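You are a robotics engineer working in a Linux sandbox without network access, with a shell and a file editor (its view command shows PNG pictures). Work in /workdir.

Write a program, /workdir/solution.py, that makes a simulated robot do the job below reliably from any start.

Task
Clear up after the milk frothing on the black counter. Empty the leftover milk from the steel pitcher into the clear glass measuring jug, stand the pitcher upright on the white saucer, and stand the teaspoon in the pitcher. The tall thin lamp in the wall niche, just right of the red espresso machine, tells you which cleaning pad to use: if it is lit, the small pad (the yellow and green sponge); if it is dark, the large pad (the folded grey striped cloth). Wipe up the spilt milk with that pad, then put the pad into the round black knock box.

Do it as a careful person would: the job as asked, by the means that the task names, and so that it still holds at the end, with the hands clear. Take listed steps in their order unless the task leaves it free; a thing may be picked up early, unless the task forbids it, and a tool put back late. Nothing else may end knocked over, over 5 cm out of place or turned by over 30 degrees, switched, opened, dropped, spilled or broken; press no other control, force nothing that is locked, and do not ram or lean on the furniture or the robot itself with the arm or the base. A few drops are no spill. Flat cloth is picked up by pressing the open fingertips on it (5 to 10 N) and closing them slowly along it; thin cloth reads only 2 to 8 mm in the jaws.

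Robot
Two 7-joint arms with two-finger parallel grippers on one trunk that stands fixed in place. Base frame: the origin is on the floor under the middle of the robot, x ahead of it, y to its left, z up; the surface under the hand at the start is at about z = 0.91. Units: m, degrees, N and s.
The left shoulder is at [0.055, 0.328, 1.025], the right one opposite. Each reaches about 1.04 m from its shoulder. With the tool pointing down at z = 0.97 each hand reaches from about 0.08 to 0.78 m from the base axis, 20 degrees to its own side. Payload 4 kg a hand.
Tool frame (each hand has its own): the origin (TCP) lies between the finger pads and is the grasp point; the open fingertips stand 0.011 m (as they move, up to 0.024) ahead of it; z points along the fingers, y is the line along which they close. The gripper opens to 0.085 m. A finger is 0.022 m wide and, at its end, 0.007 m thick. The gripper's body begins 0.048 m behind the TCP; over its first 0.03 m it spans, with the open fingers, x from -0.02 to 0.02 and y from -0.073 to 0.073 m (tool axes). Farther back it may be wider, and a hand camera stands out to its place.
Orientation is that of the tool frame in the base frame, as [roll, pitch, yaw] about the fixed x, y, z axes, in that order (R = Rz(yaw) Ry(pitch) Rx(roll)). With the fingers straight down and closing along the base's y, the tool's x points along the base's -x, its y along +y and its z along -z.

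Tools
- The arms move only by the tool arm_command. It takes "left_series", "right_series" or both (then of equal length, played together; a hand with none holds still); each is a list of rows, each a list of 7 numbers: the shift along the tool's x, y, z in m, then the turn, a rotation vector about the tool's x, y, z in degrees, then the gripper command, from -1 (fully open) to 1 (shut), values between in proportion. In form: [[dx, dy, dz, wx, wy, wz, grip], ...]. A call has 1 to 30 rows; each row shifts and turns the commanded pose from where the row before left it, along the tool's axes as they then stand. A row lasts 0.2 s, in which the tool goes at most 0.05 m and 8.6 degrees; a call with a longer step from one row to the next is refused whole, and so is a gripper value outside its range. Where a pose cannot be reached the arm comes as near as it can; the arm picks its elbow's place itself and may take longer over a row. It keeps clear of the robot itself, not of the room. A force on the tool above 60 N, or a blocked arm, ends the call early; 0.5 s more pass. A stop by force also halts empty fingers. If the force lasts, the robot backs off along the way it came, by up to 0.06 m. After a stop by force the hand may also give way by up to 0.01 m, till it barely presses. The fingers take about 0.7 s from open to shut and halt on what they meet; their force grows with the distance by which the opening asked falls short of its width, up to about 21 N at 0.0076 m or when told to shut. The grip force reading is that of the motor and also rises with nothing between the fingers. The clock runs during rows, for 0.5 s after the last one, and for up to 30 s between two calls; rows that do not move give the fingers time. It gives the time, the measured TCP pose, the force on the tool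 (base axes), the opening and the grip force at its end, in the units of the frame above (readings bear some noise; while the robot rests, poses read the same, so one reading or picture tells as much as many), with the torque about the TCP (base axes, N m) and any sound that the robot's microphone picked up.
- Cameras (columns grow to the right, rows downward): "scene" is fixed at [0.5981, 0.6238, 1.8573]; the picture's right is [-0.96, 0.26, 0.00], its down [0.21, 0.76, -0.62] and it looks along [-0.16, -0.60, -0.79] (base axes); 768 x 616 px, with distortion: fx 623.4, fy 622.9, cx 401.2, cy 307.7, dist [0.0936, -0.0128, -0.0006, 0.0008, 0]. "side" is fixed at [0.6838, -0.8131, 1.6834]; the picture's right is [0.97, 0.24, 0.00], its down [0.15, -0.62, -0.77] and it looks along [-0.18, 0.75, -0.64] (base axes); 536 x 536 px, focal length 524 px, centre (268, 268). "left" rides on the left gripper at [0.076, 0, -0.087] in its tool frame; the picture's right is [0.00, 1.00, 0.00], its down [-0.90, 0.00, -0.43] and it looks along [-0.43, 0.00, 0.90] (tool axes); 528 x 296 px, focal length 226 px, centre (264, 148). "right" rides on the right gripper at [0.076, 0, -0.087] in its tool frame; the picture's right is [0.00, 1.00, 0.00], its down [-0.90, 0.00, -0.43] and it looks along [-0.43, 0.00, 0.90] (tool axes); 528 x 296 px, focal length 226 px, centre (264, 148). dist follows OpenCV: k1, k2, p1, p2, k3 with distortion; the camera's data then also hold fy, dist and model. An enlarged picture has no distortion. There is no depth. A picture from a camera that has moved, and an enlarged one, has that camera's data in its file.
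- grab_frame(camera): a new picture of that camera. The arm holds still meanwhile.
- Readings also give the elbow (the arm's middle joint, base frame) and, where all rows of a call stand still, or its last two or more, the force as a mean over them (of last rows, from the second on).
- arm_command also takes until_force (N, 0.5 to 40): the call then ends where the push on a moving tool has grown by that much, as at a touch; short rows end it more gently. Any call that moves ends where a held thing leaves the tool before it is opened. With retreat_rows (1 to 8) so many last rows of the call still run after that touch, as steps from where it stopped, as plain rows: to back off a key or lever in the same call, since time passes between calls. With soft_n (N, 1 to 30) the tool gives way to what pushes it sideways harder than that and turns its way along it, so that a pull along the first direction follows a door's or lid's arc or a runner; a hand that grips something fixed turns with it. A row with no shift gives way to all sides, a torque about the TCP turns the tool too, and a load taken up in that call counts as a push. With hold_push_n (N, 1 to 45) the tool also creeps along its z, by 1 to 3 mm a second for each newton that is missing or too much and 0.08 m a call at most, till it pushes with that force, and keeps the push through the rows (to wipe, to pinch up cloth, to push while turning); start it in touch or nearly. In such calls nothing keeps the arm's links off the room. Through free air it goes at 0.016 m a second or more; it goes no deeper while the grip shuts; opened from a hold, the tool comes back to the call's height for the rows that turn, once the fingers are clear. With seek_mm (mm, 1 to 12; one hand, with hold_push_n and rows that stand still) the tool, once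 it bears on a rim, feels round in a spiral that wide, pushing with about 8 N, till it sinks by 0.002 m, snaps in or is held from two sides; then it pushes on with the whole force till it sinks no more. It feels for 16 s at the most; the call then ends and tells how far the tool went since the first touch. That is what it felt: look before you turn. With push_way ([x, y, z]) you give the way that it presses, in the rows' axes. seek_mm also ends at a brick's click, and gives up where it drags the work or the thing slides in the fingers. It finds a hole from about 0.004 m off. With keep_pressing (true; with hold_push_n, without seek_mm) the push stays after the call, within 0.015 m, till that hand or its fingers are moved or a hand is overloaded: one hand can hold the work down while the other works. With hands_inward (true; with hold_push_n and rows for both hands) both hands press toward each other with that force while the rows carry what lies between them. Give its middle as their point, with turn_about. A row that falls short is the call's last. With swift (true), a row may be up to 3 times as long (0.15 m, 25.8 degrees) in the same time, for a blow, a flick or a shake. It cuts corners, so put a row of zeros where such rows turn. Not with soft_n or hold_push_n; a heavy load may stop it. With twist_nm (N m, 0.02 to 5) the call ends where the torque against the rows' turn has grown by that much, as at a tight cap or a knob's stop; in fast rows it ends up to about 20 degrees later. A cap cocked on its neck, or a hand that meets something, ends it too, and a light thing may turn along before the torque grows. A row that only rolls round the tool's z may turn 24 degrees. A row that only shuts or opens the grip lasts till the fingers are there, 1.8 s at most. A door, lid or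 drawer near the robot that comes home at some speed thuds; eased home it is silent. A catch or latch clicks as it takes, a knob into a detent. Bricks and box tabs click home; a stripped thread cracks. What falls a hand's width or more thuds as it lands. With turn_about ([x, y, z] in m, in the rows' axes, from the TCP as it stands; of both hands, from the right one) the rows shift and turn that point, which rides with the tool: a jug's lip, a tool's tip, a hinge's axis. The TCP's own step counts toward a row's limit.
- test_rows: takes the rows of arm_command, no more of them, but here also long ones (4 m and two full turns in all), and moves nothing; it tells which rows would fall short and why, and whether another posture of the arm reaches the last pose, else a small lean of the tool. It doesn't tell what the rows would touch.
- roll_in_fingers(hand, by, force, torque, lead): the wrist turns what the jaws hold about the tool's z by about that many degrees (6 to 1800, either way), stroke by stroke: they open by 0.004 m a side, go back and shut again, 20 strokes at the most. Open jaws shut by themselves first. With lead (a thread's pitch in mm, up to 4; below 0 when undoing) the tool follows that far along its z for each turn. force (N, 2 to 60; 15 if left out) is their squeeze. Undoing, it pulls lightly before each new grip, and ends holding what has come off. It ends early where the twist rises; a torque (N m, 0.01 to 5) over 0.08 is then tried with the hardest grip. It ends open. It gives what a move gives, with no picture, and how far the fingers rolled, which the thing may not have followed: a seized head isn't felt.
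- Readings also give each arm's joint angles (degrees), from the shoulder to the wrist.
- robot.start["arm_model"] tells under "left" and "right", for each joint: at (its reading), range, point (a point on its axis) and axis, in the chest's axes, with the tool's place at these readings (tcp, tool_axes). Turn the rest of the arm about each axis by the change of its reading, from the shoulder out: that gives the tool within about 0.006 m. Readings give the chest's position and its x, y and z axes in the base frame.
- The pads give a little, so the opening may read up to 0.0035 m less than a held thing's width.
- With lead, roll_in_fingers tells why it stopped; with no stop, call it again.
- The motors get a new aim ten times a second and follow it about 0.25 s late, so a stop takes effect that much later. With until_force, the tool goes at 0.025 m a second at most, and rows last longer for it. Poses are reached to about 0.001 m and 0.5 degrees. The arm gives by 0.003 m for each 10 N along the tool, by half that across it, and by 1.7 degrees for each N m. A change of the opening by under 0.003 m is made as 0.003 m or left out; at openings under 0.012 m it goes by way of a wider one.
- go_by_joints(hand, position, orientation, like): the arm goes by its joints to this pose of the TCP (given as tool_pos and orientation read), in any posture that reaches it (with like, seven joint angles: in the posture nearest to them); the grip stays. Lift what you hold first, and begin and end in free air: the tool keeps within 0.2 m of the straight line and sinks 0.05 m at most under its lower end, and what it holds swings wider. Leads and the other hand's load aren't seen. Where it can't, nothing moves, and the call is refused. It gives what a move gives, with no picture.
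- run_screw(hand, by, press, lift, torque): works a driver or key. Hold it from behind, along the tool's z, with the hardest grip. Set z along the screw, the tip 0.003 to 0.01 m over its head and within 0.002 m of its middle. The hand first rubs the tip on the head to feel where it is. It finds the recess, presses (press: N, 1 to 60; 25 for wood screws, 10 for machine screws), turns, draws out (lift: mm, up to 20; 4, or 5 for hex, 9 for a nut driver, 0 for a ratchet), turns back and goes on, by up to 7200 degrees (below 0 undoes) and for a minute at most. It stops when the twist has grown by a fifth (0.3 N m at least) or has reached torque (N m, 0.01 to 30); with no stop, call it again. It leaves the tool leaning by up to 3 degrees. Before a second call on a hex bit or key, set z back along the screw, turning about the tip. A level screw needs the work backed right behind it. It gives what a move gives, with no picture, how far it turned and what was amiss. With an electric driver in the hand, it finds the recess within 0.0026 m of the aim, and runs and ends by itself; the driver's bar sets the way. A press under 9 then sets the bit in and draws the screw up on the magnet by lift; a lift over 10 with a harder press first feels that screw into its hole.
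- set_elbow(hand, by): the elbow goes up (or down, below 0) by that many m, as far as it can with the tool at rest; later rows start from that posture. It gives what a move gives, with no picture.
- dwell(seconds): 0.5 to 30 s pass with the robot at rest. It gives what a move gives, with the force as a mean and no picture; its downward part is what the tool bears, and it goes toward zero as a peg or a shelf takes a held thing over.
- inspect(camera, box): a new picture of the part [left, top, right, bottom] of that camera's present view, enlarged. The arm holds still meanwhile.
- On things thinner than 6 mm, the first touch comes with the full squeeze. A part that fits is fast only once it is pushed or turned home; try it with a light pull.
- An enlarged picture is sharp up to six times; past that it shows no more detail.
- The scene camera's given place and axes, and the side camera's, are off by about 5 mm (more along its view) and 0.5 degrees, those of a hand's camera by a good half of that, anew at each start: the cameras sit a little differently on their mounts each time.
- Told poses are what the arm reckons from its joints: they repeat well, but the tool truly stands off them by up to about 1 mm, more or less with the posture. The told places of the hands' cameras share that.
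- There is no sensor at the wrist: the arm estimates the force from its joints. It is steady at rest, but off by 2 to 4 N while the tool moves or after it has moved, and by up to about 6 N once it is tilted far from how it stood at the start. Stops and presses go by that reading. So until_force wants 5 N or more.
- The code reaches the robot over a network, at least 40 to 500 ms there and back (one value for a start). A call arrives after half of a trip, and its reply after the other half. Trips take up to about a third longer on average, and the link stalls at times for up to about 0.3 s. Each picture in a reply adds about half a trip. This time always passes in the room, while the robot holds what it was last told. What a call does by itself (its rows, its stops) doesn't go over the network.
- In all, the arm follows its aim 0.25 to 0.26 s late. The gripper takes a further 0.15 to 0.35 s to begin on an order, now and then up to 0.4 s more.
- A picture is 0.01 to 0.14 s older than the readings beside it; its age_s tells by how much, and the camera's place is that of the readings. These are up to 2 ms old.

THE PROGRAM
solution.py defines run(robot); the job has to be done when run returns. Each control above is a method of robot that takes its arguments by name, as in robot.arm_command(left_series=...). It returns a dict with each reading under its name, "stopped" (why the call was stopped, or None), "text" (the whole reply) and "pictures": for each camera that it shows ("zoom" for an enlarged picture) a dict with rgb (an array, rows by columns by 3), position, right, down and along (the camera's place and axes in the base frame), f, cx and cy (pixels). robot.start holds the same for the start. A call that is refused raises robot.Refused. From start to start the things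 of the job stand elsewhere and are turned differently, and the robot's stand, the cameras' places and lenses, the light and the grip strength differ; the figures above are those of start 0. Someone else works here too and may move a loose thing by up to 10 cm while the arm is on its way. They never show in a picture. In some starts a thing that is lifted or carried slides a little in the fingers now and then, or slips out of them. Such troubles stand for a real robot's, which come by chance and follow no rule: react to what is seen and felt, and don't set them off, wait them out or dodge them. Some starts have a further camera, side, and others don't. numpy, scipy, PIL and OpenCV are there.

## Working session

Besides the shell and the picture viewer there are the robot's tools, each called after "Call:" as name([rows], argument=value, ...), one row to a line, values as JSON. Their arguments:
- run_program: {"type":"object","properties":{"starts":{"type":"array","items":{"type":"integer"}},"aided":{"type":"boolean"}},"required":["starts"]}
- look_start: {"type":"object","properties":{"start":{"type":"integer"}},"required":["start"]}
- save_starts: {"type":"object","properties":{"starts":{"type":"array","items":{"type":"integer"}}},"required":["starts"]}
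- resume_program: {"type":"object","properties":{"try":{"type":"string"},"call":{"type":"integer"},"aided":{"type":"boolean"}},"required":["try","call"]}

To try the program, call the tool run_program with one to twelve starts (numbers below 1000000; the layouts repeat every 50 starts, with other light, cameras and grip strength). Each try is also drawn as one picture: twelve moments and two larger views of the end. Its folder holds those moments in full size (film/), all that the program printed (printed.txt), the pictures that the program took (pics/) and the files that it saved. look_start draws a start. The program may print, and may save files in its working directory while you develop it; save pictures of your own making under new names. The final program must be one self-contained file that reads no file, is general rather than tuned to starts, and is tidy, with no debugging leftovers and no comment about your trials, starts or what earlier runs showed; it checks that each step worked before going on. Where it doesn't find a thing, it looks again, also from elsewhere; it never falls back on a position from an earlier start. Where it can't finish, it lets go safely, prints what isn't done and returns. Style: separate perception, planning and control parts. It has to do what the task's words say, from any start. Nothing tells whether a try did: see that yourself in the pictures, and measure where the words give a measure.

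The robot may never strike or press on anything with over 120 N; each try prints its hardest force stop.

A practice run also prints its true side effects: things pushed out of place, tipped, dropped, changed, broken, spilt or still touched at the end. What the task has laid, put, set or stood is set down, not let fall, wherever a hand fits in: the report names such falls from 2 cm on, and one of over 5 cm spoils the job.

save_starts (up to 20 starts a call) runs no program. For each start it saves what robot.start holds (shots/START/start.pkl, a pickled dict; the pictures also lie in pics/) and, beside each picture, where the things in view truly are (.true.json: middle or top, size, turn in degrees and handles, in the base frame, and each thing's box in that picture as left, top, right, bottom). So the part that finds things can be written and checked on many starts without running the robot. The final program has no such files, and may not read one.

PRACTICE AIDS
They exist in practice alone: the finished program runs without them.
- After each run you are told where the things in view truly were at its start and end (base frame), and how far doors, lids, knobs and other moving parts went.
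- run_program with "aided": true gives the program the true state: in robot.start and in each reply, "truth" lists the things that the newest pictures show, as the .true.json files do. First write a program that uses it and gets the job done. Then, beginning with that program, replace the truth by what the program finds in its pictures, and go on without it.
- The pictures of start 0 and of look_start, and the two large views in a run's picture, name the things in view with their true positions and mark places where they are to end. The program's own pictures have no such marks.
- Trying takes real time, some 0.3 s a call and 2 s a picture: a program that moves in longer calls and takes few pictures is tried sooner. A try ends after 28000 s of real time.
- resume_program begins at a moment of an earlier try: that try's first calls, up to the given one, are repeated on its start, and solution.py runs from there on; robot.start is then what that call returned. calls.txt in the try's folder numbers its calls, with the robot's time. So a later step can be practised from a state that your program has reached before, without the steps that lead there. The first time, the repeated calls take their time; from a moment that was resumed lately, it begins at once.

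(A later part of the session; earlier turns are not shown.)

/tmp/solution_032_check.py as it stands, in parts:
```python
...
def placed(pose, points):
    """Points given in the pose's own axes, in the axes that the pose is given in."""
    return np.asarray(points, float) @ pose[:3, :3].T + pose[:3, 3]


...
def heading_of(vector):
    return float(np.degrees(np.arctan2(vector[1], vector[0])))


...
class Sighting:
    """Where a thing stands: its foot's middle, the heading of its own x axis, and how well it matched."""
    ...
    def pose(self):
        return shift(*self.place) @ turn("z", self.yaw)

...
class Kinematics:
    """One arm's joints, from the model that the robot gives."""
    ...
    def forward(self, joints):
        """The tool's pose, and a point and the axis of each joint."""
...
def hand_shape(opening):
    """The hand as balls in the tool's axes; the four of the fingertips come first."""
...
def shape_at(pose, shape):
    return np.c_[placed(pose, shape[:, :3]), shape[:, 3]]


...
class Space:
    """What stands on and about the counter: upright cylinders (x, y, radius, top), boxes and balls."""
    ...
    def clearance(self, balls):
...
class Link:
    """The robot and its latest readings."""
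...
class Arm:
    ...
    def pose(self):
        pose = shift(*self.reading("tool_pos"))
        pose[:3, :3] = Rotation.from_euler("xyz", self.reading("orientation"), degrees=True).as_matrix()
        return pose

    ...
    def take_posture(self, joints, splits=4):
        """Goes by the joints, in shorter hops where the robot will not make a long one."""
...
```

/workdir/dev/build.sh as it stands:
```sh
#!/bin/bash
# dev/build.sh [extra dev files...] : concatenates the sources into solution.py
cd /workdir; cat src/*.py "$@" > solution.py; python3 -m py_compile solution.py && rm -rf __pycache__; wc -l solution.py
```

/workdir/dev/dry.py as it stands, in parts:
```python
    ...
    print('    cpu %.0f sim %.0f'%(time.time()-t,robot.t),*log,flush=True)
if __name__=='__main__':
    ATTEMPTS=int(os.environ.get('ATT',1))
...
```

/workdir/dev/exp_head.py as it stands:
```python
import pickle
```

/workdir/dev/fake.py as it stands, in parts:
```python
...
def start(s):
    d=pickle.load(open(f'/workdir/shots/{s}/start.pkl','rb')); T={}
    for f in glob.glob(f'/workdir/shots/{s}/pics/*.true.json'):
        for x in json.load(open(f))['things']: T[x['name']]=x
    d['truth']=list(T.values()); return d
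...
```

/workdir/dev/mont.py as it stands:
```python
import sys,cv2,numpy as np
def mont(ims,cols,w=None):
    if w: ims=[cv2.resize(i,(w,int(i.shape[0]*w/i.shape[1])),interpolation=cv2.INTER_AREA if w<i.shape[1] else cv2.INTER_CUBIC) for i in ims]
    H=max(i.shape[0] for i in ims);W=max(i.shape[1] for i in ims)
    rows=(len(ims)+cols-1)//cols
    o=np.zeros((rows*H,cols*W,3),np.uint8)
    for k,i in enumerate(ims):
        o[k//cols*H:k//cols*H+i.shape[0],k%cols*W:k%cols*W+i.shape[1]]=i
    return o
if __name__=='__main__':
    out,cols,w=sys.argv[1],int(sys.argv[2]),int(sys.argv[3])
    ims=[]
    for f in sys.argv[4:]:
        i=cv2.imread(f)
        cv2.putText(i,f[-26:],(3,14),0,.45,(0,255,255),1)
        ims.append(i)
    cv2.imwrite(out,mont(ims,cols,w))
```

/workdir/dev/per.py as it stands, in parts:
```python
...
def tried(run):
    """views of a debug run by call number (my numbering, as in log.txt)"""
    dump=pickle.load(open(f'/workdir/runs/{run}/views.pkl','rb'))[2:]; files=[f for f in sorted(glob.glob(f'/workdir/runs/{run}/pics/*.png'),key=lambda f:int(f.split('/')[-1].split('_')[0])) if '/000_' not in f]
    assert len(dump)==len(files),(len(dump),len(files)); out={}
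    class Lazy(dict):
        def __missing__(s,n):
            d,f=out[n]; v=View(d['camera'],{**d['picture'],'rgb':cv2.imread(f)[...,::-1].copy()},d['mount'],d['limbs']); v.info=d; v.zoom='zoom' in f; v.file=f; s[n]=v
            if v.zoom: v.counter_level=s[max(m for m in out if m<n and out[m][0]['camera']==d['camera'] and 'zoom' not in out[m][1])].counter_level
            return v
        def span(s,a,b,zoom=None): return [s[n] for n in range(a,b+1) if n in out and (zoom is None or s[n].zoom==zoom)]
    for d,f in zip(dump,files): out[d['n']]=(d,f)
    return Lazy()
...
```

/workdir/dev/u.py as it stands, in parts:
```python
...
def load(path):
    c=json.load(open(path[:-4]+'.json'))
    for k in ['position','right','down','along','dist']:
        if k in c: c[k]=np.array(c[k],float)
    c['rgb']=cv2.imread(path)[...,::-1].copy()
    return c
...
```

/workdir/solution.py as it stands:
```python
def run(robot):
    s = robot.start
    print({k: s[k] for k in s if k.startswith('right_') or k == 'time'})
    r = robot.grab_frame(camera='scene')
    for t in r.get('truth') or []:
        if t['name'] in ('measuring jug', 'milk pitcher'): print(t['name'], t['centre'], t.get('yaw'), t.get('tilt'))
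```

Call:
resume_program(try="033_start73132", call=16, aided=true)

```text
start 73132: the program ran to its end; ended at 38 s after 1 calls; force stops 0; side effects: sponge was laid on the spill, not wiped over it; picture: runs/036_start73132/film.png
truly, at the start (base frame, m): milk pitcher middle [0.614, -0.206, 0.958], turned -160.0 degrees; measuring jug middle [0.744, 0.107, 0.966], turned 72.0 degrees; saucer middle [0.692, -0.347, 0.919], turned 9.0 degrees; teaspoon middle [0.347, -0.013, 0.917], turned 166.0 degrees; sponge middle [0.5, 0.307, 0.926]; knock box middle [0.734, 0.416, 0.97], turned 177.0 degrees
truly, at the end (base frame, m): milk pitcher middle [0.614, -0.206, 0.958], turned -160.0 degrees; measuring jug middle [0.744, 0.107, 0.966], turned 72.0 degrees; saucer middle [0.692, -0.347, 0.919], turned 9.0 degrees; teaspoon middle [0.347, -0.013, 0.917], turned 166.0 degrees; sponge middle [0.5, 0.307, 0.926]; knock box middle [0.734, 0.416, 0.97], turned 177.0 degrees; tamper middle [0.872, -0.015, 0.956], turned -90.0 degrees; tasting glass middle [0.886, -0.116, 0.94], turned -90.0 degrees; tasting glass middle [0.908, 0.178, 0.94], turned -90.0 degrees; right steam knob middle [0.661, 0.638, 1.346], turned to -0.0 degrees (shut 0.0, open 120.0); tamper middle [0.865, -0.229, 0.958], turned -90.0 degrees; right steam arm middle [0.714, 0.583, 1.205], turned to 0.0 degrees (shut 0.0, open 100.0); bar cloth middle [0.429, 0.431, 0.913], its own corners [[0.377, 0.475, 0.911], [0.375, 0.469, 0.913], [0.376, 0.468, 0.914], [0.379, 0.472, 0.917]], 28% lying open; tamper middle [0.904, 0.333, 0.958], turned -90.0 degrees
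truly, parts that move: right steam knob turns from 0 (shut) to 120 (open) degrees: -0 at the start, -0 to -0 on the way, -0 at the end; right steam arm turns from 0 (shut) to 100 (open) degrees: 0 at the start, 0 to 0 on the way, 0 at the end
{'time': 38.1, 'right_tool_pos': [0.6261, 0.0382, 1.0908], 'right_orientation': [-174.2, -15.5, -24.2], 'right_force': [-3.3, 0.7, 0.1], 'right_wrist_torque': [-0.17, -0.47, 0.14], 'right_opening': 0.0853, 'right_grasp_force': 0.0, 'right_joint angles': [39.9, 45.3, 7.5, 32.3, 4.8, 89.7, -58.1], 'right_elbow': [0.2941, -0.1421, 1.3201]}
milk pitcher [0.614, -0.206, 0.958] -160.0 0
measuring jug [0.744, 0.107, 0.966] 72.0 0
```

Call:
resume_program(try="033_start73132", call=17, aided=true)

```text
start 73132: the program ran to its end; ended at 42 s after 1 calls; force stops 0; side effects: measuring jug tipped; measuring jug was pushed out of place; measuring jug is still touched; sponge was laid on the spill, not wiped over it; picture: runs/037_start73132/film.png
truly, at the start (base frame, m): milk pitcher middle [0.614, -0.206, 0.958], turned -160.0 degrees; measuring jug middle [0.744, 0.107, 0.966], turned 72.0 degrees; saucer middle [0.692, -0.347, 0.919], turned 9.0 degrees; teaspoon middle [0.347, -0.013, 0.917], turned 166.0 degrees; sponge middle [0.5, 0.307, 0.926]; knock box middle [0.734, 0.416, 0.97], turned 177.0 degrees
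truly, at the end (base frame, m): milk pitcher middle [0.614, -0.206, 0.958], turned -160.0 degrees; measuring jug middle [0.694, -0.08, 0.96], turned 51.0 degrees; saucer middle [0.692, -0.347, 0.919], turned 9.0 degrees; teaspoon middle [0.347, -0.013, 0.917], turned 166.0 degrees; sponge middle [0.5, 0.307, 0.926]; knock box middle [0.734, 0.416, 0.97], turned 177.0 degrees; tasting glass middle [0.886, -0.116, 0.94], turned -90.0 degrees; tamper middle [0.872, -0.015, 0.956], turned -90.0 degrees; tamper middle [0.865, -0.229, 0.958], turned -90.0 degrees; right steam knob middle [0.661, 0.638, 1.346], turned to -0.0 degrees (shut 0.0, open 120.0); tasting glass middle [0.902, -0.391, 0.94], turned -90.0 degrees; right steam arm middle [0.714, 0.583, 1.205], turned to 0.0 degrees (shut 0.0, open 100.0); tasting glass middle [0.908, 0.178, 0.94], turned -90.0 degrees; bar cloth middle [0.429, 0.431, 0.913], its own corners [[0.377, 0.475, 0.911], [0.375, 0.469, 0.913], [0.376, 0.468, 0.914], [0.379, 0.472, 0.917]], 28% lying open
truly, parts that move: right steam knob turns from 0 (shut) to 120 (open) degrees: -0 at the start, -0 to -0 on the way, -0 at the end; right steam arm turns from 0 (shut) to 100 (open) degrees: 0 at the start, 0 to 0 on the way, 0 at the end
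{'time': 41.9, 'right_tool_pos': [0.6332, -0.1111, 0.9917], 'right_orientation': [-148.5, -78.3, -101.4], 'right_force': [-1.5, 2.1, -0.5], 'right_wrist_torque': [0.21, -0.32, 0.26], 'right_opening': 0.0853, 'right_grasp_force': 0.4, 'right_joint angles': [56.8, 72.0, 31.6, 43.1, 44.0, 99.6, -117.7], 'right_elbow': [0.2851, 0.0019, 1.1521]}
milk pitcher [0.614, -0.206, 0.958] -160.0 0
measuring jug [0.694, -0.08, 0.96] 51.0 60
```

```bash
cd /workdir && ls shots | tr '\n' ' '; cat > /tmp/q.py <<'EOF'
exec(open('/workdir/dev/per.py').read())
d=pickle.load(open('/workdir/shots/32/start.pkl','rb'))
K=Kinematics(d,'right')
a=np.radians([39.9, 45.3, 7.5, 32.3, 4.8, 89.7, -58.1]); b=np.radians([56.8, 72.0, 31.6, 43.1, 44.0, 99.6, -117.7])
jug=Sighting(np.array([.750,.126,TOP]),72,1)
cyl=[(*placed(jug.pose,(o,0,0))[:2],r,TOP+h) for o,r,h in BULK['jug']]
print(cyl)
sp=Space(cyl,[((5,5,5),(6,6,6))],np.array([[9,9,9,.1]]))
for t in np.linspace(0,1,11):
    q=a+t*(b-a); P=K.forward(q)[0]; B=shape_at(P,hand_shape(.085))
    g=[sp.clearance(x[None]) for x in B]
    print('%.1f'%t,P[:3,3].round(3),'hd %.0f dsc %.0f'%(heading_of(P[:2,2]),-np.degrees(np.arcsin(P[2,2]))),'gap %.3f ball %d'%(min(g),np.argmin(g)),B[np.argmin(g)].round(3))
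EOF
python3 /tmp/q.py
```

```text
0 1 10 11 12 13 14 15 16 17 18 19 2 20 21 22 23 24 25 26 27 28 29 3 30 31 32 33 34 35 36 37 38 39 4 5 6 7 8 9 [(np.float64(0.75), np.float64(0.126), 0.058, 1.0230000000000001), (np.float64(0.7639057647468727), np.float64(0.16879754323328192), 0.024, 1.0230000000000001), (np.float64(0.7268237254218789), np.float64(0.05467076127786348), 0.02, 1.018)]
0.0 [0.626 0.038 1.091] hd -3 dsc 74 gap 0.082 ball 1 [0.644 0.08  1.094 0.009]
0.1 [0.63  0.018 1.06 ] hd -27 dsc 72 gap 0.058 ball 1 [0.653 0.057 1.058 0.009]
0.2 [ 0.634 -0.003  1.033] hd -45 dsc 68 gap 0.042 ball 1 [0.661 0.033 1.029 0.009]
0.3 [ 0.636 -0.024  1.012] hd -55 dsc 62 gap 0.034 ball 5 [0.663 0.033 1.04  0.019]
0.4 [ 0.637 -0.044  0.996] hd -62 dsc 55 gap 0.033 ball 5 [0.668 0.013 1.02  0.019]
0.5 [ 0.637 -0.062  0.985] hd -66 dsc 48 gap 0.037 ball 7 [0.662 0.018 1.033 0.02 ]
0.6 [ 0.637 -0.078  0.978] hd -68 dsc 41 gap 0.041 ball 7 [0.664 0.004 1.02  0.02 ]
0.7 [ 0.637 -0.092  0.976] hd -69 dsc 33 gap 0.047 ball 7 [ 0.665 -0.007  1.012  0.02 ]
0.8 [ 0.636 -0.102  0.978] hd -70 dsc 25 gap 0.054 ball 7 [ 0.664 -0.015  1.009  0.02 ]
0.9 [ 0.635 -0.109  0.983] hd -70 dsc 18 gap 0.058 ball 7 [ 0.663 -0.02   1.008  0.02 ]
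1.0 [ 0.633 -0.111  0.991] hd -69 dsc 10 gap 0.061 ball 7 [ 0.659 -0.02   1.011  0.02 ]
```

```bash
cd /workdir && ls runs/037_start73132/film runs/034_start73132/film; python3 -c "
import cv2,numpy as np,glob
fs=sorted(glob.glob('runs/037_start73132/film/*.png'))
print(fs)
"
```

```text
runs/034_start73132/film:
00_0s.png
01_6s.png
02_15s.png
03_15s.png
04_28s.png
05_29s.png
06_29s.png
07_36s.png
08_44s.png
09_44s.png
10_51s.png
11_53s.png

runs/037_start73132/film:
00_28s.png
01_28s.png
02_35s.png
03_35s.png
04_35s.png
05_42s.png
06_42s.png
07_42s.png
08_42s.png
09_42s.png
10_42s.png
11_42s.png
['runs/037_start73132/film/00_28s.png', 'runs/037_start73132/film/01_28s.png', 'runs/037_start73132/film/02_35s.png', 'runs/037_start73132/film/03_35s.png', 'runs/037_start73132/film/04_35s.png', 'runs/037_start73132/film/05_42s.png', 'runs/037_start73132/film/06_42s.png', 'runs/037_start73132/film/07_42s.png', 'runs/037_start73132/film/08_42s.png', 'runs/037_start73132/film/09_42s.png', 'runs/037_start73132/film/10_42s.png', 'runs/037_start73132/film/11_42s.png']
```

```bash
cd /workdir && cat > /tmp/probe.py <<'EOF'

def run(robot):
    link = Link(robot)
    arm = Arm.__new__(Arm); arm.link, arm.side, arm.grip, arm.load, arm.trail = link, 'right', -1.0, None, []
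    import pickle
    st = dict(robot.start)
    if 'arm_model' not in st:
        print('no model'); return
    arm.kinematics = Kinematics(st, 'right')
    a = arm.joints; b = np.radians([56.3, 71.9, 30.0, 43.0, 45.3, 100.1, -118.1])
    for t in np.linspace(0, 1, 9)[1:]:
        arm.take_posture(a + t * (b - a))
        r = robot.grab_frame(camera='side')
        print('%.2f' % t, r['time'], arm.pose[:3, 3].round(3), [(x['centre'], x.get('yaw'), x.get('tilt')) for x in r.get('truth') or [] if x['name'] == 'measuring jug'])
EOF
dev/build.sh /tmp/probe.py
```

```text
1879 solution.py
```

Call:
resume_program(try="033_start73132", call=16, aided=true)

```text
start 73132: the program crashed; ended at 40 s after 2 calls; force stops 0; side effects: sponge was laid on the spill, not wiped over it; picture: runs/038_start73132/film.png
truly, at the start (base frame, m): milk pitcher middle [0.614, -0.206, 0.958], turned -160.0 degrees; measuring jug middle [0.744, 0.107, 0.966], turned 72.0 degrees; saucer middle [0.692, -0.347, 0.919], turned 9.0 degrees; teaspoon middle [0.347, -0.013, 0.917], turned 166.0 degrees; sponge middle [0.5, 0.307, 0.926]; knock box middle [0.734, 0.416, 0.97], turned 177.0 degrees
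truly, at the end (base frame, m): milk pitcher middle [0.614, -0.206, 0.958], turned -160.0 degrees; measuring jug middle [0.659, 0.059, 0.966], turned 69.0 degrees; saucer middle [0.692, -0.347, 0.919], turned 9.0 degrees; teaspoon middle [0.347, -0.013, 0.917], turned 166.0 degrees; sponge middle [0.5, 0.307, 0.926]; knock box middle [0.734, 0.416, 0.97], turned 177.0 degrees; tamper middle [0.872, -0.015, 0.956], turned -90.0 degrees; tasting glass middle [0.886, -0.116, 0.94], turned -90.0 degrees; tasting glass middle [0.908, 0.178, 0.94], turned -90.0 degrees; tamper middle [0.865, -0.229, 0.958], turned -90.0 degrees; right steam knob middle [0.661, 0.638, 1.346], turned to -0.0 degrees (shut 0.0, open 120.0); right steam arm middle [0.714, 0.583, 1.205], turned to 0.0 degrees (shut 0.0, open 100.0); bar cloth middle [0.429, 0.431, 0.913], its own corners [[0.377, 0.475, 0.911], [0.375, 0.469, 0.913], [0.376, 0.468, 0.914], [0.379, 0.472, 0.917]], 28% lying open; tamper middle [0.904, 0.333, 0.958], turned -90.0 degrees
truly, parts that move: right steam knob turns from 0 (shut) to 120 (open) degrees: -0 at the start, -0 to -0 on the way, -0 at the end; right steam arm turns from 0 (shut) to 100 (open) degrees: 0 at the start, 0 to 0 on the way, 0 at the end
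Traceback (most recent call last):
  File "solution.py", line 1879, in run
    print('%.2f' % t, r['time'], arm.pose[:3, 3].round(3), [(x['centre'], x.get('yaw'), x.get('tilt')) for x in r.get('truth') or [] if x['name'] == 'measuring jug'])
                      ~^^^^^^^^
KeyError: 'time'
```

```bash
cd /workdir && cp /tmp/solution_032.py solution.py && for s in 21358 30411 48216 92605; do echo == $s; cat runs/033_start$s/printed.txt; awk '{print $1,$2,$4}' runs/033_start$s/calls.txt | awk '{k=$3; if(k!=p){printf "%s%s@%s:%s", (NR>1?" ":""),$1,$2,substr(k,1,3)}; p=k} END{print ""}' | cut -c1-1500; done; cat dev/final_check.py
```

```text
== 21358
stand_spoon: the spoon does not go into the pitcher
All done.
1@4.8:go_ 4@12.1:gra 5@12.3:ins 6@17.2:go_ 10@29.1:gra 18@51.4:go_ 19@51.5:gra 23@55.3:ins 25@57.5:arm 33@75.0:go_ 38@88.2:gra 42@91.9:ins 44@94.1:arm 49@105.2:go_ 51@107.5:gra 55@111.1:ins 56@115.0:arm 57@115.1:gra 61@118.6:ins 62@125.3:arm 64@133.3:dwe 65@137.4:arm 67@141.3:gra 71@142.0:ins 72@144.2:go_ 78@155.9:gra 82@159.1:ins 83@161.3:arm 85@163.9:gra 89@167.2:ins 90@169.6:arm 92@176.7:go_ 93@178.7:arm 94@178.8:gra 98@182.2:ins 101@182.9:gra 105@187.0:ins 108@193.3:go_ 109@193.4:gra 113@198.1:ins 116@201.0:arm 123@216.0:go_ 125@219.5:gra 129@222.5:ins 131@224.9:arm 133@228.5:gra 137@231.4:ins 138@234.0:arm 139@234.1:gra 143@238.6:go_ 144@238.7:gra 148@241.5:ins 150@243.9:arm 152@250.7:gra 156@253.4:ins 158@256.4:arm 160@262.7:go_ 161@264.9:arm 162@265.0:gra 166@267.8:ins 169@269.1:gra 173@272.2:ins 176@273.9:gra 180@281.6:go_ 181@281.7:gra 185@284.2:ins 188@286.2:arm 192@293.3:gra 196@298.2:go_ 197@300.0:arm 201@309.8:gra 205@310.6:ins 208@317.9:go_ 209@317.9:gra 213@320.6:ins 214@322.2:arm 216@328.3:gra 220@330.6:ins 221@333.4:arm 223@338.7:go_ 225@342.4:arm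 226@342.5:gra 230@345.1:ins 233@346.0:gra 237@346.7:ins
== 30411
stand_spoon: the spoon does not go into the pitcher
All done.
1@4.8:go_ 4@11.9:gra 5@12.1:ins 6@17.1:go_ 10@28.7:gra 18@43.9:go_ 22@49.6:gra 26@53.1:ins 28@55.2:arm 33@66.4:go_ 34@66.5:gra 38@70.1:ins 40@74.2:arm 41@74.3:gra 45@77.9:ins 47@84.8:arm 49@92.8:dwe 50@96.8:arm 52@100.8:gra 56@101.6:ins 58@104.1:go_ 60@106.4:gra 64@109.6:ins 67@112.1:arm 69@114.8:gra 73@118.0:ins 75@120.7:arm 77@126.2:go_ 79@131.6:arm 80@131.7:gra 84@135.4:ins 87@136.0:gra 91@139.8:ins 94@146.5:go_ 95@146.6:gra 99@151.1:ins 102@153.8:arm 109@168.4:go_ 111@171.2:gra 115@174.3:ins 118@176.9:arm 120@179.6:gra 124@182.5:ins 127@185.2:arm 128@185.3:gra 132@190.0:go_ 133@190.1:gra 137@192.9:ins 140@195.5:arm 142@202.2:gra 146@205.1:ins 148@207.9:arm 150@214.3:go_ 151@216.5:arm 152@216.6:gra 156@219.5:ins 159@220.7:gra 163@224.3:ins 166@226.0:gra 170@231.4:go_ 172@235.0:gra 176@237.8:ins 179@239.8:arm 183@247.0:gra 187@252.0:go_ 188@253.8:arm 192@264.7:gra 196@265.5:ins 198@270.6:go_ 201@278.4:gra 205@280.9:ins 208@283.0:arm 210@288.9:gra 214@291.5:ins 215@294.3:arm 217@299.6:go_ 221@312.8:arm 222@312.9:gra 226@315.3:ins 229@316.3:gra 233@317.0:ins
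== 48216
stand_spoon: the spoon is not in the fingers
All done.
1@2.9:go_ 2@3.1:gra 3@3.3:ins 4@6.2:go_ 8@16.3:gra 16@34.2:go_ 18@36.7:gra 22@41.1:ins 24@43.5:arm 29@55.2:go_ 31@58.0:gra 35@62.1:ins 38@66.9:arm 39@67.1:gra 43@71.2:ins 45@78.4:arm 47@86.6:dwe 48@90.5:arm 50@94.5:gra 54@95.8:ins 57@98.7:go_ 59@101.1:gra 63@104.6:ins 65@107.3:arm 67@109.9:gra 71@113.9:ins 72@116.6:arm 74@121.9:go_ 76@126.8:arm 77@127.0:gra 81@130.9:ins 84@131.9:gra 88@136.5:ins 91@143.3:go_ 92@143.5:gra 96@148.4:ins 99@151.7:arm 107@169.5:go_ 108@171.6:arm 109@171.9:gra 113@181.1:go_ 114@181.4:gra 118@186.5:ins 121@189.7:arm 128@204.8:go_ 130@208.3:gra 134@212.0:ins 136@214.7:arm 138@221.6:gra 142@225.1:ins 144@228.9:arm 146@235.0:go_ 148@240.8:arm 149@241.0:gra 153@244.4:ins 156@246.1:gra 160@250.0:ins 162@251.7:gra 166@258.1:go_ 167@258.2:gra 171@261.4:ins 174@263.8:arm 178@272.0:gra 182@276.9:go_ 183@278.8:arm 187@290.2:gra 191@291.6:ins 194@296.1:go_ 196@298.8:gra 200@301.9:ins 202@304.1:arm 204@310.2:gra 208@313.3:ins 209@316.3:arm 211@322.9:go_ 212@324.7:arm 213@324.9:gra 217@327.9:ins 220@329.4:gra 224@330.6:ins
== 92605
stand_spoon: the spoon is not in the fingers
All done.
1@2.9:go_ 2@3.0:gra 3@3.2:ins 4@6.0:go_ 8@16.1:gra 16@34.7:go_ 17@34.8:gra 21@38.8:ins 23@41.1:arm 28@53.3:go_ 29@53.5:gra 33@57.3:ins 36@62.0:arm 37@62.1:gra 41@65.9:ins 44@73.3:arm 46@81.4:dwe 47@85.5:arm 49@89.5:gra 53@90.4:ins 56@93.0:go_ 58@95.1:gra 62@98.5:ins 64@100.9:arm 66@103.4:gra 70@106.7:ins 71@108.9:arm 73@116.3:go_ 74@118.1:arm 75@118.2:gra 79@121.9:ins 82@122.7:gra 86@126.8:ins 89@131.8:go_ 90@131.9:gra 94@136.7:ins 97@139.7:arm 105@155.4:go_ 106@157.4:arm 107@157.6:gra 111@164.5:go_ 112@164.7:gra 116@169.4:ins 119@172.4:arm 126@186.6:go_ 128@189.4:gra 132@192.7:ins 135@195.4:arm 137@202.2:gra 141@205.2:ins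 143@208.1:arm 145@213.2:go_ 147@218.7:arm 148@218.8:gra 152@222.1:ins 155@223.5:gra 159@227.2:ins 162@229.1:gra 166@236.9:go_ 167@237.1:gra 171@240.1:ins 174@242.3:arm 178@249.4:gra 182@254.6:go_ 183@256.4:arm 187@267.0:gra 191@268.0:ins 193@272.4:go_ 195@274.4:gra 199@277.2:ins 202@279.5:arm 204@285.2:gra 208@288.1:ins 209@291.0:arm 211@297.5:go_ 212@299.2:arm 213@299.3:gra 217@302.1:ins 220@303.3:gra 224@304.2:ins
exec(open('/workdir/dev/per.py').read())
END={40:((.585,-.219),(.479,.431)),41:((.709,-.517),(.479,.431)),42:((.7,-.068),(.479,.431)),43:((.723,-.455),(.429,.481)),44:((.644,-.461),(.479,.381)),45:((.605,-.423),(.479,.481)),46:((.722,-.234),(.429,.431)),47:((.623,-.216),(.429,.431)),48:((.525,-.415),(.429,.381)),49:((.645,-.516),(.429,.431))}
cells=[]
def crop(v,p,r):
    px,d=v.project(p); h=v.focal[0]*r/d
    M=np.array([[100/h,0,100-px[0]*100/h],[0,100/h,100-px[1]*100/h]]); return cv2.warpAffine(v.rgb[...,::-1].copy(),M,(200,200),flags=cv2.INTER_CUBIC)
for s,(sa,cl) in END.items():
    Z=[]
    for f in sorted(glob.glob(f'runs/032_start{s}/pics/*_zoom.png')):
        j=json.load(open(f[:-4]+'.json')); j['rgb']=cv2.imread(f)[...,::-1].copy(); Z.append(View('z',j,np.eye(4),[np.array([[0,0,-5,.01],[0,0,-5.01,.01]])]))
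    def aimed(p): return [v for v in Z if np.linalg.norm((v.project(p)[0]-v.size/2)/v.size)<.12]
    top=np.r_[sa,TOP+.09]; spill=np.r_[np.array(cl)+(.02,-.362),TOP]
    steep=lambda v,p:(v.pose[2,3]-p[2])/np.linalg.norm(v.pose[:3,3]-p)
    A=aimed(top)[-6:]; a=max(A,key=lambda v:steep(v,top)); B=aimed(spill)
    row=[crop(Z[0],LAMP_NICHE,.22),crop(a,top,.07),crop(B[-1],spill,.08) if B else np.zeros((200,200,3),np.uint8)]
    cv2.putText(row[0],str(s),(3,20),0,.7,(255,255,0),2); cells+=row
cv2.imwrite('dev/m.png',mont(cells,6))
```

```bash
cd /workdir && cat > /tmp/q.py <<'EOF'
exec(open('/workdir/dev/per.py').read())
def seq(run,a,b,kind='zoom',w=250):
    calls=[l.split() for l in open(f'runs/{run}/calls.txt')]
    pc=[c for c in calls if c[3] in('grab_frame','inspect')]
    files=[f for f in sorted(glob.glob(f'runs/{run}/pics/*.png'),key=lambda f:int(f.split('/')[-1].split('_')[0])) if '/000_' not in f]
    assert len(pc)==len(files),(len(pc),len(files))
    out=[]
    for c,f in zip(pc,files):
        if a<=int(c[0])<=b and kind in f:
            im=cv2.imread(f); h,ww=im.shape[:2]; s=min(h,ww); im=im[(h-s)//2:(h+s)//2,(ww-s)//2:(ww+s)//2]; im=cv2.resize(im,(w,w),interpolation=cv2.INTER_AREA)
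            cv2.putText(im,'%s #%s'%(run[9:],c[0]),(3,14),0,.45,(0,255,255)); out.append(im)
    return out
if __name__=='__main__':
    rows=[]
    for run,a,b in (('033_start21358',125,157),('033_start30411',111,147),('033_start48216',92,120),('033_start92605',90,118)):
        r=seq(run,a,b,w=200)[:8]
        while len(r)<8: r.append(np.zeros((200,200,3),np.uint8))
        rows+=r
    cv2.imwrite('dev/m.png',mont(rows,8))
EOF
python3 /tmp/q.py; cp /tmp/q.py dev/seq.py
```

```text
(no output)
```

View /workdir/dev/m.png

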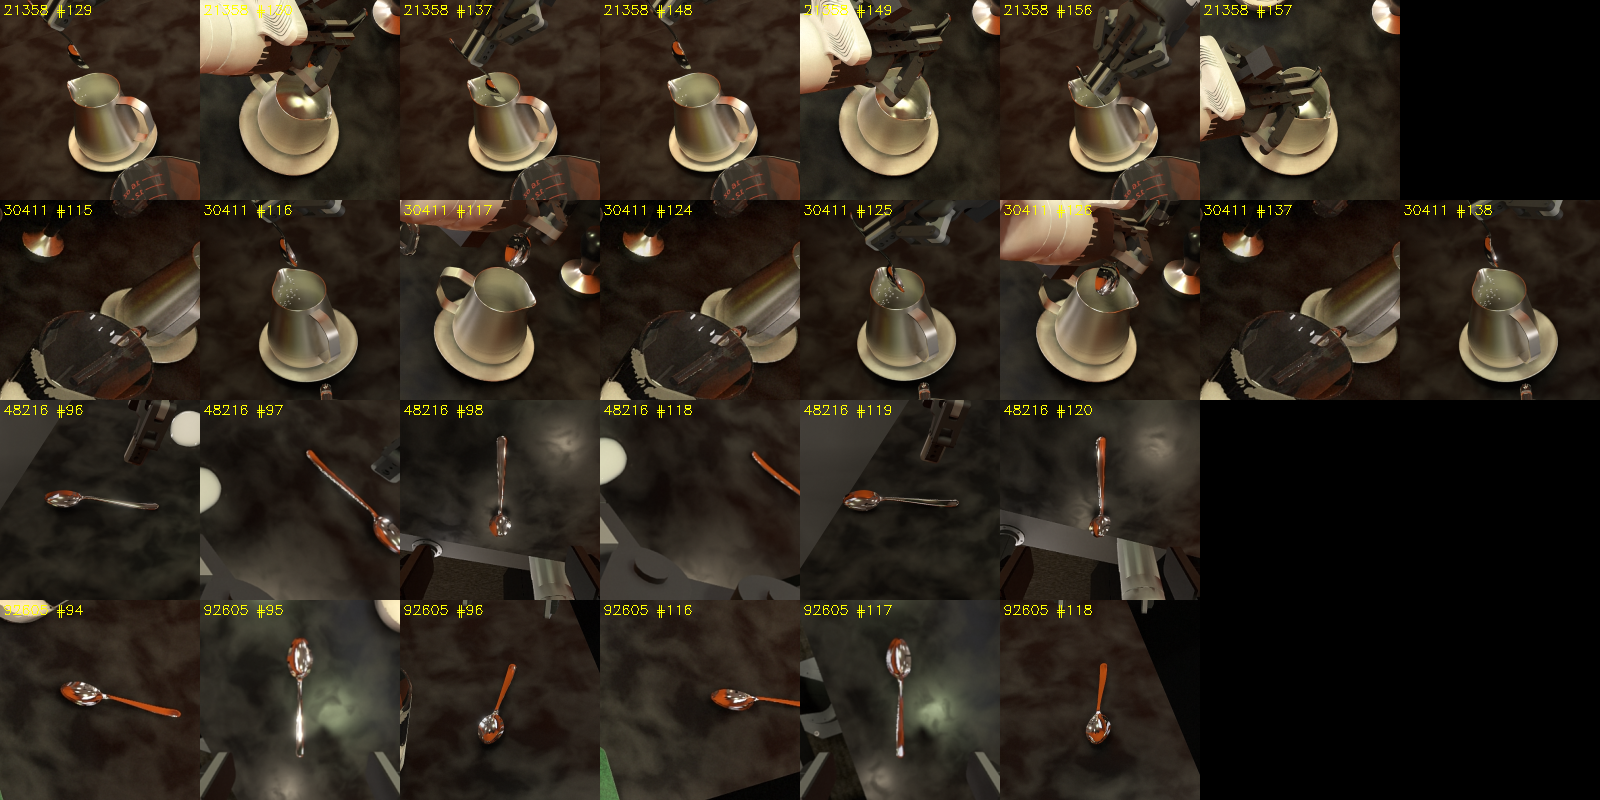

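```bash
cd /workdir && cat > solution.py <<'EOF'
def run(robot):
    s = robot.start
    print(s['stopped'])
    print({k: s[k] for k in s if k.endswith('force') or k.endswith('tool_pos') or k.endswith('angles')})
    r = robot.dwell(seconds=1.0)
    print({k: r[k] for k in r if k.endswith('_force')})
EOF
sed -n '131,132p;150,151p' runs/033_start21358/calls.txt; sed -n '118,119p;140,141p' runs/033_start30411/calls.txt
```

```text
131 224.9 s arm_command
132 228.4 s arm_command
150 243.9 s arm_command
151 250.6 s arm_command
118 176.9 s arm_command
119 179.5 s arm_command
140 195.5 s arm_command
141 202.1 s arm_command
```

Call:
resume_program(try="033_start30411", call=119)

```text
start 30411: the program ran to its end; ended at 181 s after 1 calls; force stops 0; side effects: teaspoon is still touched; sponge was laid on the spill, not wiped over it; picture: runs/039_start30411/film.png
truly, at the start (base frame, m): milk pitcher middle [0.541, -0.506, 0.958], turned -27.0 degrees; measuring jug middle [0.625, -0.151, 0.966], turned 106.0 degrees; saucer middle [0.697, -0.337, 0.919], turned 170.0 degrees; teaspoon middle [0.368, -0.269, 0.917], turned -75.0 degrees; sponge middle [0.547, 0.314, 0.926]; knock box middle [0.75, 0.082, 0.97], turned -180.0 degrees; bar cloth middle [0.429, 0.381, 0.913], its own corners [[0.377, 0.425, 0.911], [0.375, 0.419, 0.913], [0.376, 0.418, 0.914], [0.379, 0.422, 0.917]], 28% lying open; right steam arm middle [0.714, 0.533, 1.205], turned to 0.0 degrees (shut 0.0, open 100.0); right steam knob middle [0.661, 0.588, 1.346], turned to -0.0 degrees (shut 0.0, open 120.0)
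truly, at the end (base frame, m): milk pitcher middle [0.689, -0.325, 0.972], turned -44.0 degrees; measuring jug middle [0.625, -0.151, 0.966], turned 106.0 degrees; saucer middle [0.697, -0.337, 0.919], turned 170.0 degrees; teaspoon middle [0.713, -0.332, 1.085], turned -162.0 degrees; sponge middle [0.547, 0.314, 0.926]; knock box middle [0.75, 0.082, 0.97], turned -180.0 degrees; tamper middle [0.865, -0.279, 0.958], turned -90.0 degrees; tasting glass middle [0.902, -0.441, 0.94], turned -90.0 degrees; tasting glass middle [0.886, -0.166, 0.94], turned -90.0 degrees; right steam knob middle [0.661, 0.588, 1.346], turned to -0.0 degrees (shut 0.0, open 120.0); tamper middle [0.872, -0.065, 0.956], turned -90.0 degrees; tamper middle [0.868, -0.618, 0.958], turned -90.0 degrees; right steam arm middle [0.714, 0.533, 1.205], turned to 0.0 degrees (shut 0.0, open 100.0); bar cloth middle [0.429, 0.381, 0.913], its own corners [[0.377, 0.425, 0.911], [0.375, 0.419, 0.913], [0.376, 0.418, 0.914], [0.379, 0.422, 0.917]], 28% lying open
truly, parts that move: right steam arm turns from 0 (shut) to 100 (open) degrees: 0 at the start, 0 to 0 on the way, 0 at the end; right steam knob turns from 0 (shut) to 120 (open) degrees: -0 at the start, -0 to -0 on the way, -0 at the end
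stopped in row 10 (right hand): the force on the tool changed by as much as was asked; the commanded pose now lies on the row's line, as far along as the tool got
{'left_tool_pos': [0.3999, 0.3696, 1.3302], 'left_force': [1.4, 0.7, 0.5], 'left_grasp_force': 0.1, 'left_joint angles': [-33.9, -17.9, 1.8, 84.8, -33.1, 82.2, 46.0], 'right_tool_pos': [0.7019, -0.3358, 1.1202], 'right_force': [-0.3, -0.2, -0.5], 'right_grasp_force': 37.6, 'right_joint angles': [-13.6, 17.5, -1.4, 95.6, -56.8, 30.1, 73.4]}
{'left_force': [1.3, 0.8, 0.5], 'left_grasp_force': 0.0, 'right_force': [-0.2, 0.2, -0.3], 'right_grasp_force': 38.0}
```

```bash
cd /workdir && cp -r src /tmp/src_v5 && cat dev/ed.py && cat dev/dry.py dev/dry3.sh
```

```text
def sub(p,pairs):
    p='/workdir/'+p; s=open(p).read()
    for a,b in pairs:
        assert s.count(a)==1,(p,a[:60],s.count(a)); s=s.replace(a,b)
    open(p,'w').write(s)
def cut(p,a,b,new):
    p='/workdir/'+p; s=open(p).read(); i=s.index(a); j=s.index(b,i) if b else len(s); open(p,'w').write(s[:i]+new+s[j:])
"""kinematic dry run with true places instead of pictures: python3 dev/dry.py STARTS [seed]"""
import sys,time,pickle,json,glob,traceback
sys.path.insert(0,'/workdir/dev')
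import os; os.environ['OMP_NUM_THREADS']=os.environ['OPENBLAS_NUM_THREADS']='1'
exec(open('/workdir/dev/per.py').read())
for f in sorted(glob.glob('/workdir/src/[5-9]*.py')): exec(compile(open(f).read(),f,'exec'))
class Fake:
    class Refused(Exception): pass
    def __init__(s,n):
        s.start=pickle.load(open(f'/workdir/shots/{n}/start.pkl','rb')); s.k={h:Kinematics(s.start,h) for h in SIDES}
        s.q={h:np.radians(s.start[h+'_joint angles']) for h in s.k}; s.d={k:v for k,v in s.start.items() if k!='pictures'}; s.t=0; s.rng=np.random.default_rng(n); s.width=0; s.last={}
    def out(s,stopped=None):
        d=dict(s.d); d['stopped']=stopped
        for h in s.k:
            T=s.k[h].forward(s.q[h])[0]; d[h+'_tool_pos']=T[:3,3].round(4).tolist(); d[h+'_orientation']=Rotation.from_matrix(T[:3,:3]).as_euler('xyz',degrees=True).tolist(); d[h+'_joint angles']=np.degrees(s.q[h]).round(1).tolist()
        return d
    def arm_command(s,**kw):
        for h in s.k:
            T=s.k[h].forward(s.q[h])[0]; rows=kw.get(h+'_series',[])
            if 'until_force' in kw and len(rows)<20: rows=rows[:len(rows)//2+1]
            for r in rows:
                assert np.linalg.norm(r[:3])<=.05 and np.linalg.norm(r[3:6])<=8.6,r
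                D=np.eye(4); D[:3,3]=r[:3]; D[:3,:3]=Rotation.from_rotvec(r[3:6],degrees=True).as_matrix(); T=T@D
                q=s.k[h].reach(s.q[h],T); assert q is not None and s.k[h].margin(q)>-1,('reach',np.degrees(s.q[h]))
                s.q[h]=q; s.t+=.2; s.d[h+'_opening']=max((1-r[6])/2*.085,s.width); s.d[h+'_grasp_force']=20*((1-r[6])/2*.085<s.width); s.width*=(1-r[6])/2*.085<s.width or r[6]>=s.last.get(h,-1); s.last[h]=r[6]
        s.t+=.7
        return s.out('touch' if 'until_force' in kw and len(rows)<20 else None)
    def go_by_joints(s,hand,like,position,orientation):
        q=np.radians(like); T=s.k[hand].forward(q)[0]; q2=s.k[hand].reach(q+np.radians(2)*s.rng.normal(size=7),T)
        s.t+=1+np.degrees(np.abs(q-s.q[hand]).max())/20; s.q[hand]=q if q2 is None else q2; return s.out()
    def __getattr__(s,n): return lambda **kw: s.out()
SHIFT={1:(.05,.05),4:(.1,.1),5:(.1,.1),13:(.05,.1)}
def layout(n,seed=0):
    T={k:np.array(v) for k,v in truth(n).items()}
    if 'cloth' not in T:
        mp='/workdir/dev/stands.json'; T['cloth']=np.r_[json.load(open(mp))[str(n)],0]
    spill=T['cloth'][:2]+(.02,-.365); machine=T['cloth'][:2]+(.2585,.191)+eval(os.environ.get('MERR','np.zeros(2)'))
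    if seed:
        rng=np.random.default_rng(seed*100+n); R={'pitcher':.07,'jug':.085,'saucer':.061,'spoon':.07,'sponge':.056,'knock box':.07,'cloth':.07}
        for k in T:
            if k!='cloth': T[k][2]=rng.uniform(-180,180)
        k=rng.choice([k for k in T if k!='cloth'])
        for _ in range(100):
            p=T[k][:2]+rng.uniform(.04,.1)*unit(rng.uniform(0,360))
            if all(distance(p,T[o])>R[k]+R[o]+.01 for o in T if o!=k) and distance(p,spill)>R[k]+.04 and machine[0]-.395+R[k]<p[0]<machine[0]+.165-R[k] and p[1]<machine[1]-.06-R[k]: T[k][:2]=p; break
    return T,spill,machine
def dry(n,seed=0,pad='sponge',verbose=False):
    T,spill,machine=layout(n,seed); robot=Fake(n); job=Job(robot); sc=job.scene; w=job.worker; log=[]
    job.eyes.views=lambda:[]; job.eyes.close_ups=lambda *a:[]
    sc.survey=lambda v:None; sc.is_wiped=lambda:True; sc.shows_inside=lambda *a:True
    def sight(name,near=None):
        t=sc.things.get(name)
        if t: t.score=1.
        return t
    sc.sight=sight
    def fs(): sc.spill=spill+np.vstack([arc((.035,.025))]); return True
    sc.find_spill=fs
    def look_round():
        assert w.go(w.left,facing_lamp(0)); sc.machine=machine
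        for a in w.arms: w.stand_by(a)
        for k,v in T.items(): sc.things[k]=Sighting(np.r_[v[:2],TOP],v[2],1.)
        fs(); job.pad=pad
    job.look_round=look_round
    co=w.close_on
    def close_on(arm,name,pose,sq):
        robot.width={'pitcher':.006 if arm.opening<.05 else .065,'spoon':.007,'sponge':.032,'cloth':.01}[name]; co(arm,name,pose,sq)
    w.close_on=close_on
    if 'patch' in globals(): patch(job,robot)
    for a in w.arms:
        def li(plan,a=a,f=a.lead_in):
            if len(plan.option.path)>1: log.append('%s%.1f/%d'%(a.side[0],plan.cost,len(plan.route))+('[%.1f]'%plan.option.cost if plan.option.cost>.05 else ''))
            if verbose: print(a.side,plan.cost,[np.degrees(q).round() for q in plan.route])
            f(plan)
        a.lead_in=li
    t=time.time(); print(n,seed,end=': ')
    try: job.run()
    except Exception: traceback.print_exc()
    print('    cpu %.0f sim %.0f'%(time.time()-t,robot.t),*log,flush=True)
if __name__=='__main__':
    ATTEMPTS=int(os.environ.get('ATT',1))
    for n in eval(sys.argv[1]): dry(n,int(sys.argv[2]) if len(sys.argv)>2 else 0,os.environ.get('PAD','sponge'),os.environ.get('V'))
#!/bin/bash
# dev/dry3.sh SEED... : all 40 layouts for each seed; only what is not plain is shown
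cd /workdir
for seed in "$@"; do
  python3 dev/dry.py "range(0,20)" $seed > /tmp/a$seed.txt 2>&1 &
  python3 dev/dry.py "range(20,40)" $seed > /tmp/b$seed.txt 2>&1; wait
  cat /tmp/a$seed.txt /tmp/b$seed.txt > /tmp/ab.txt
  echo "seed $seed: $(grep -c 'All done' /tmp/ab.txt) done; max cpu $(grep -o 'cpu [0-9]*' /tmp/ab.txt | cut -c5- | sort -n | tail -1)"
  grep -v '^    cpu' /tmp/ab.txt | grep -v '^[0-9]* [0-9]*: All done' | cut -c1-160
done
```

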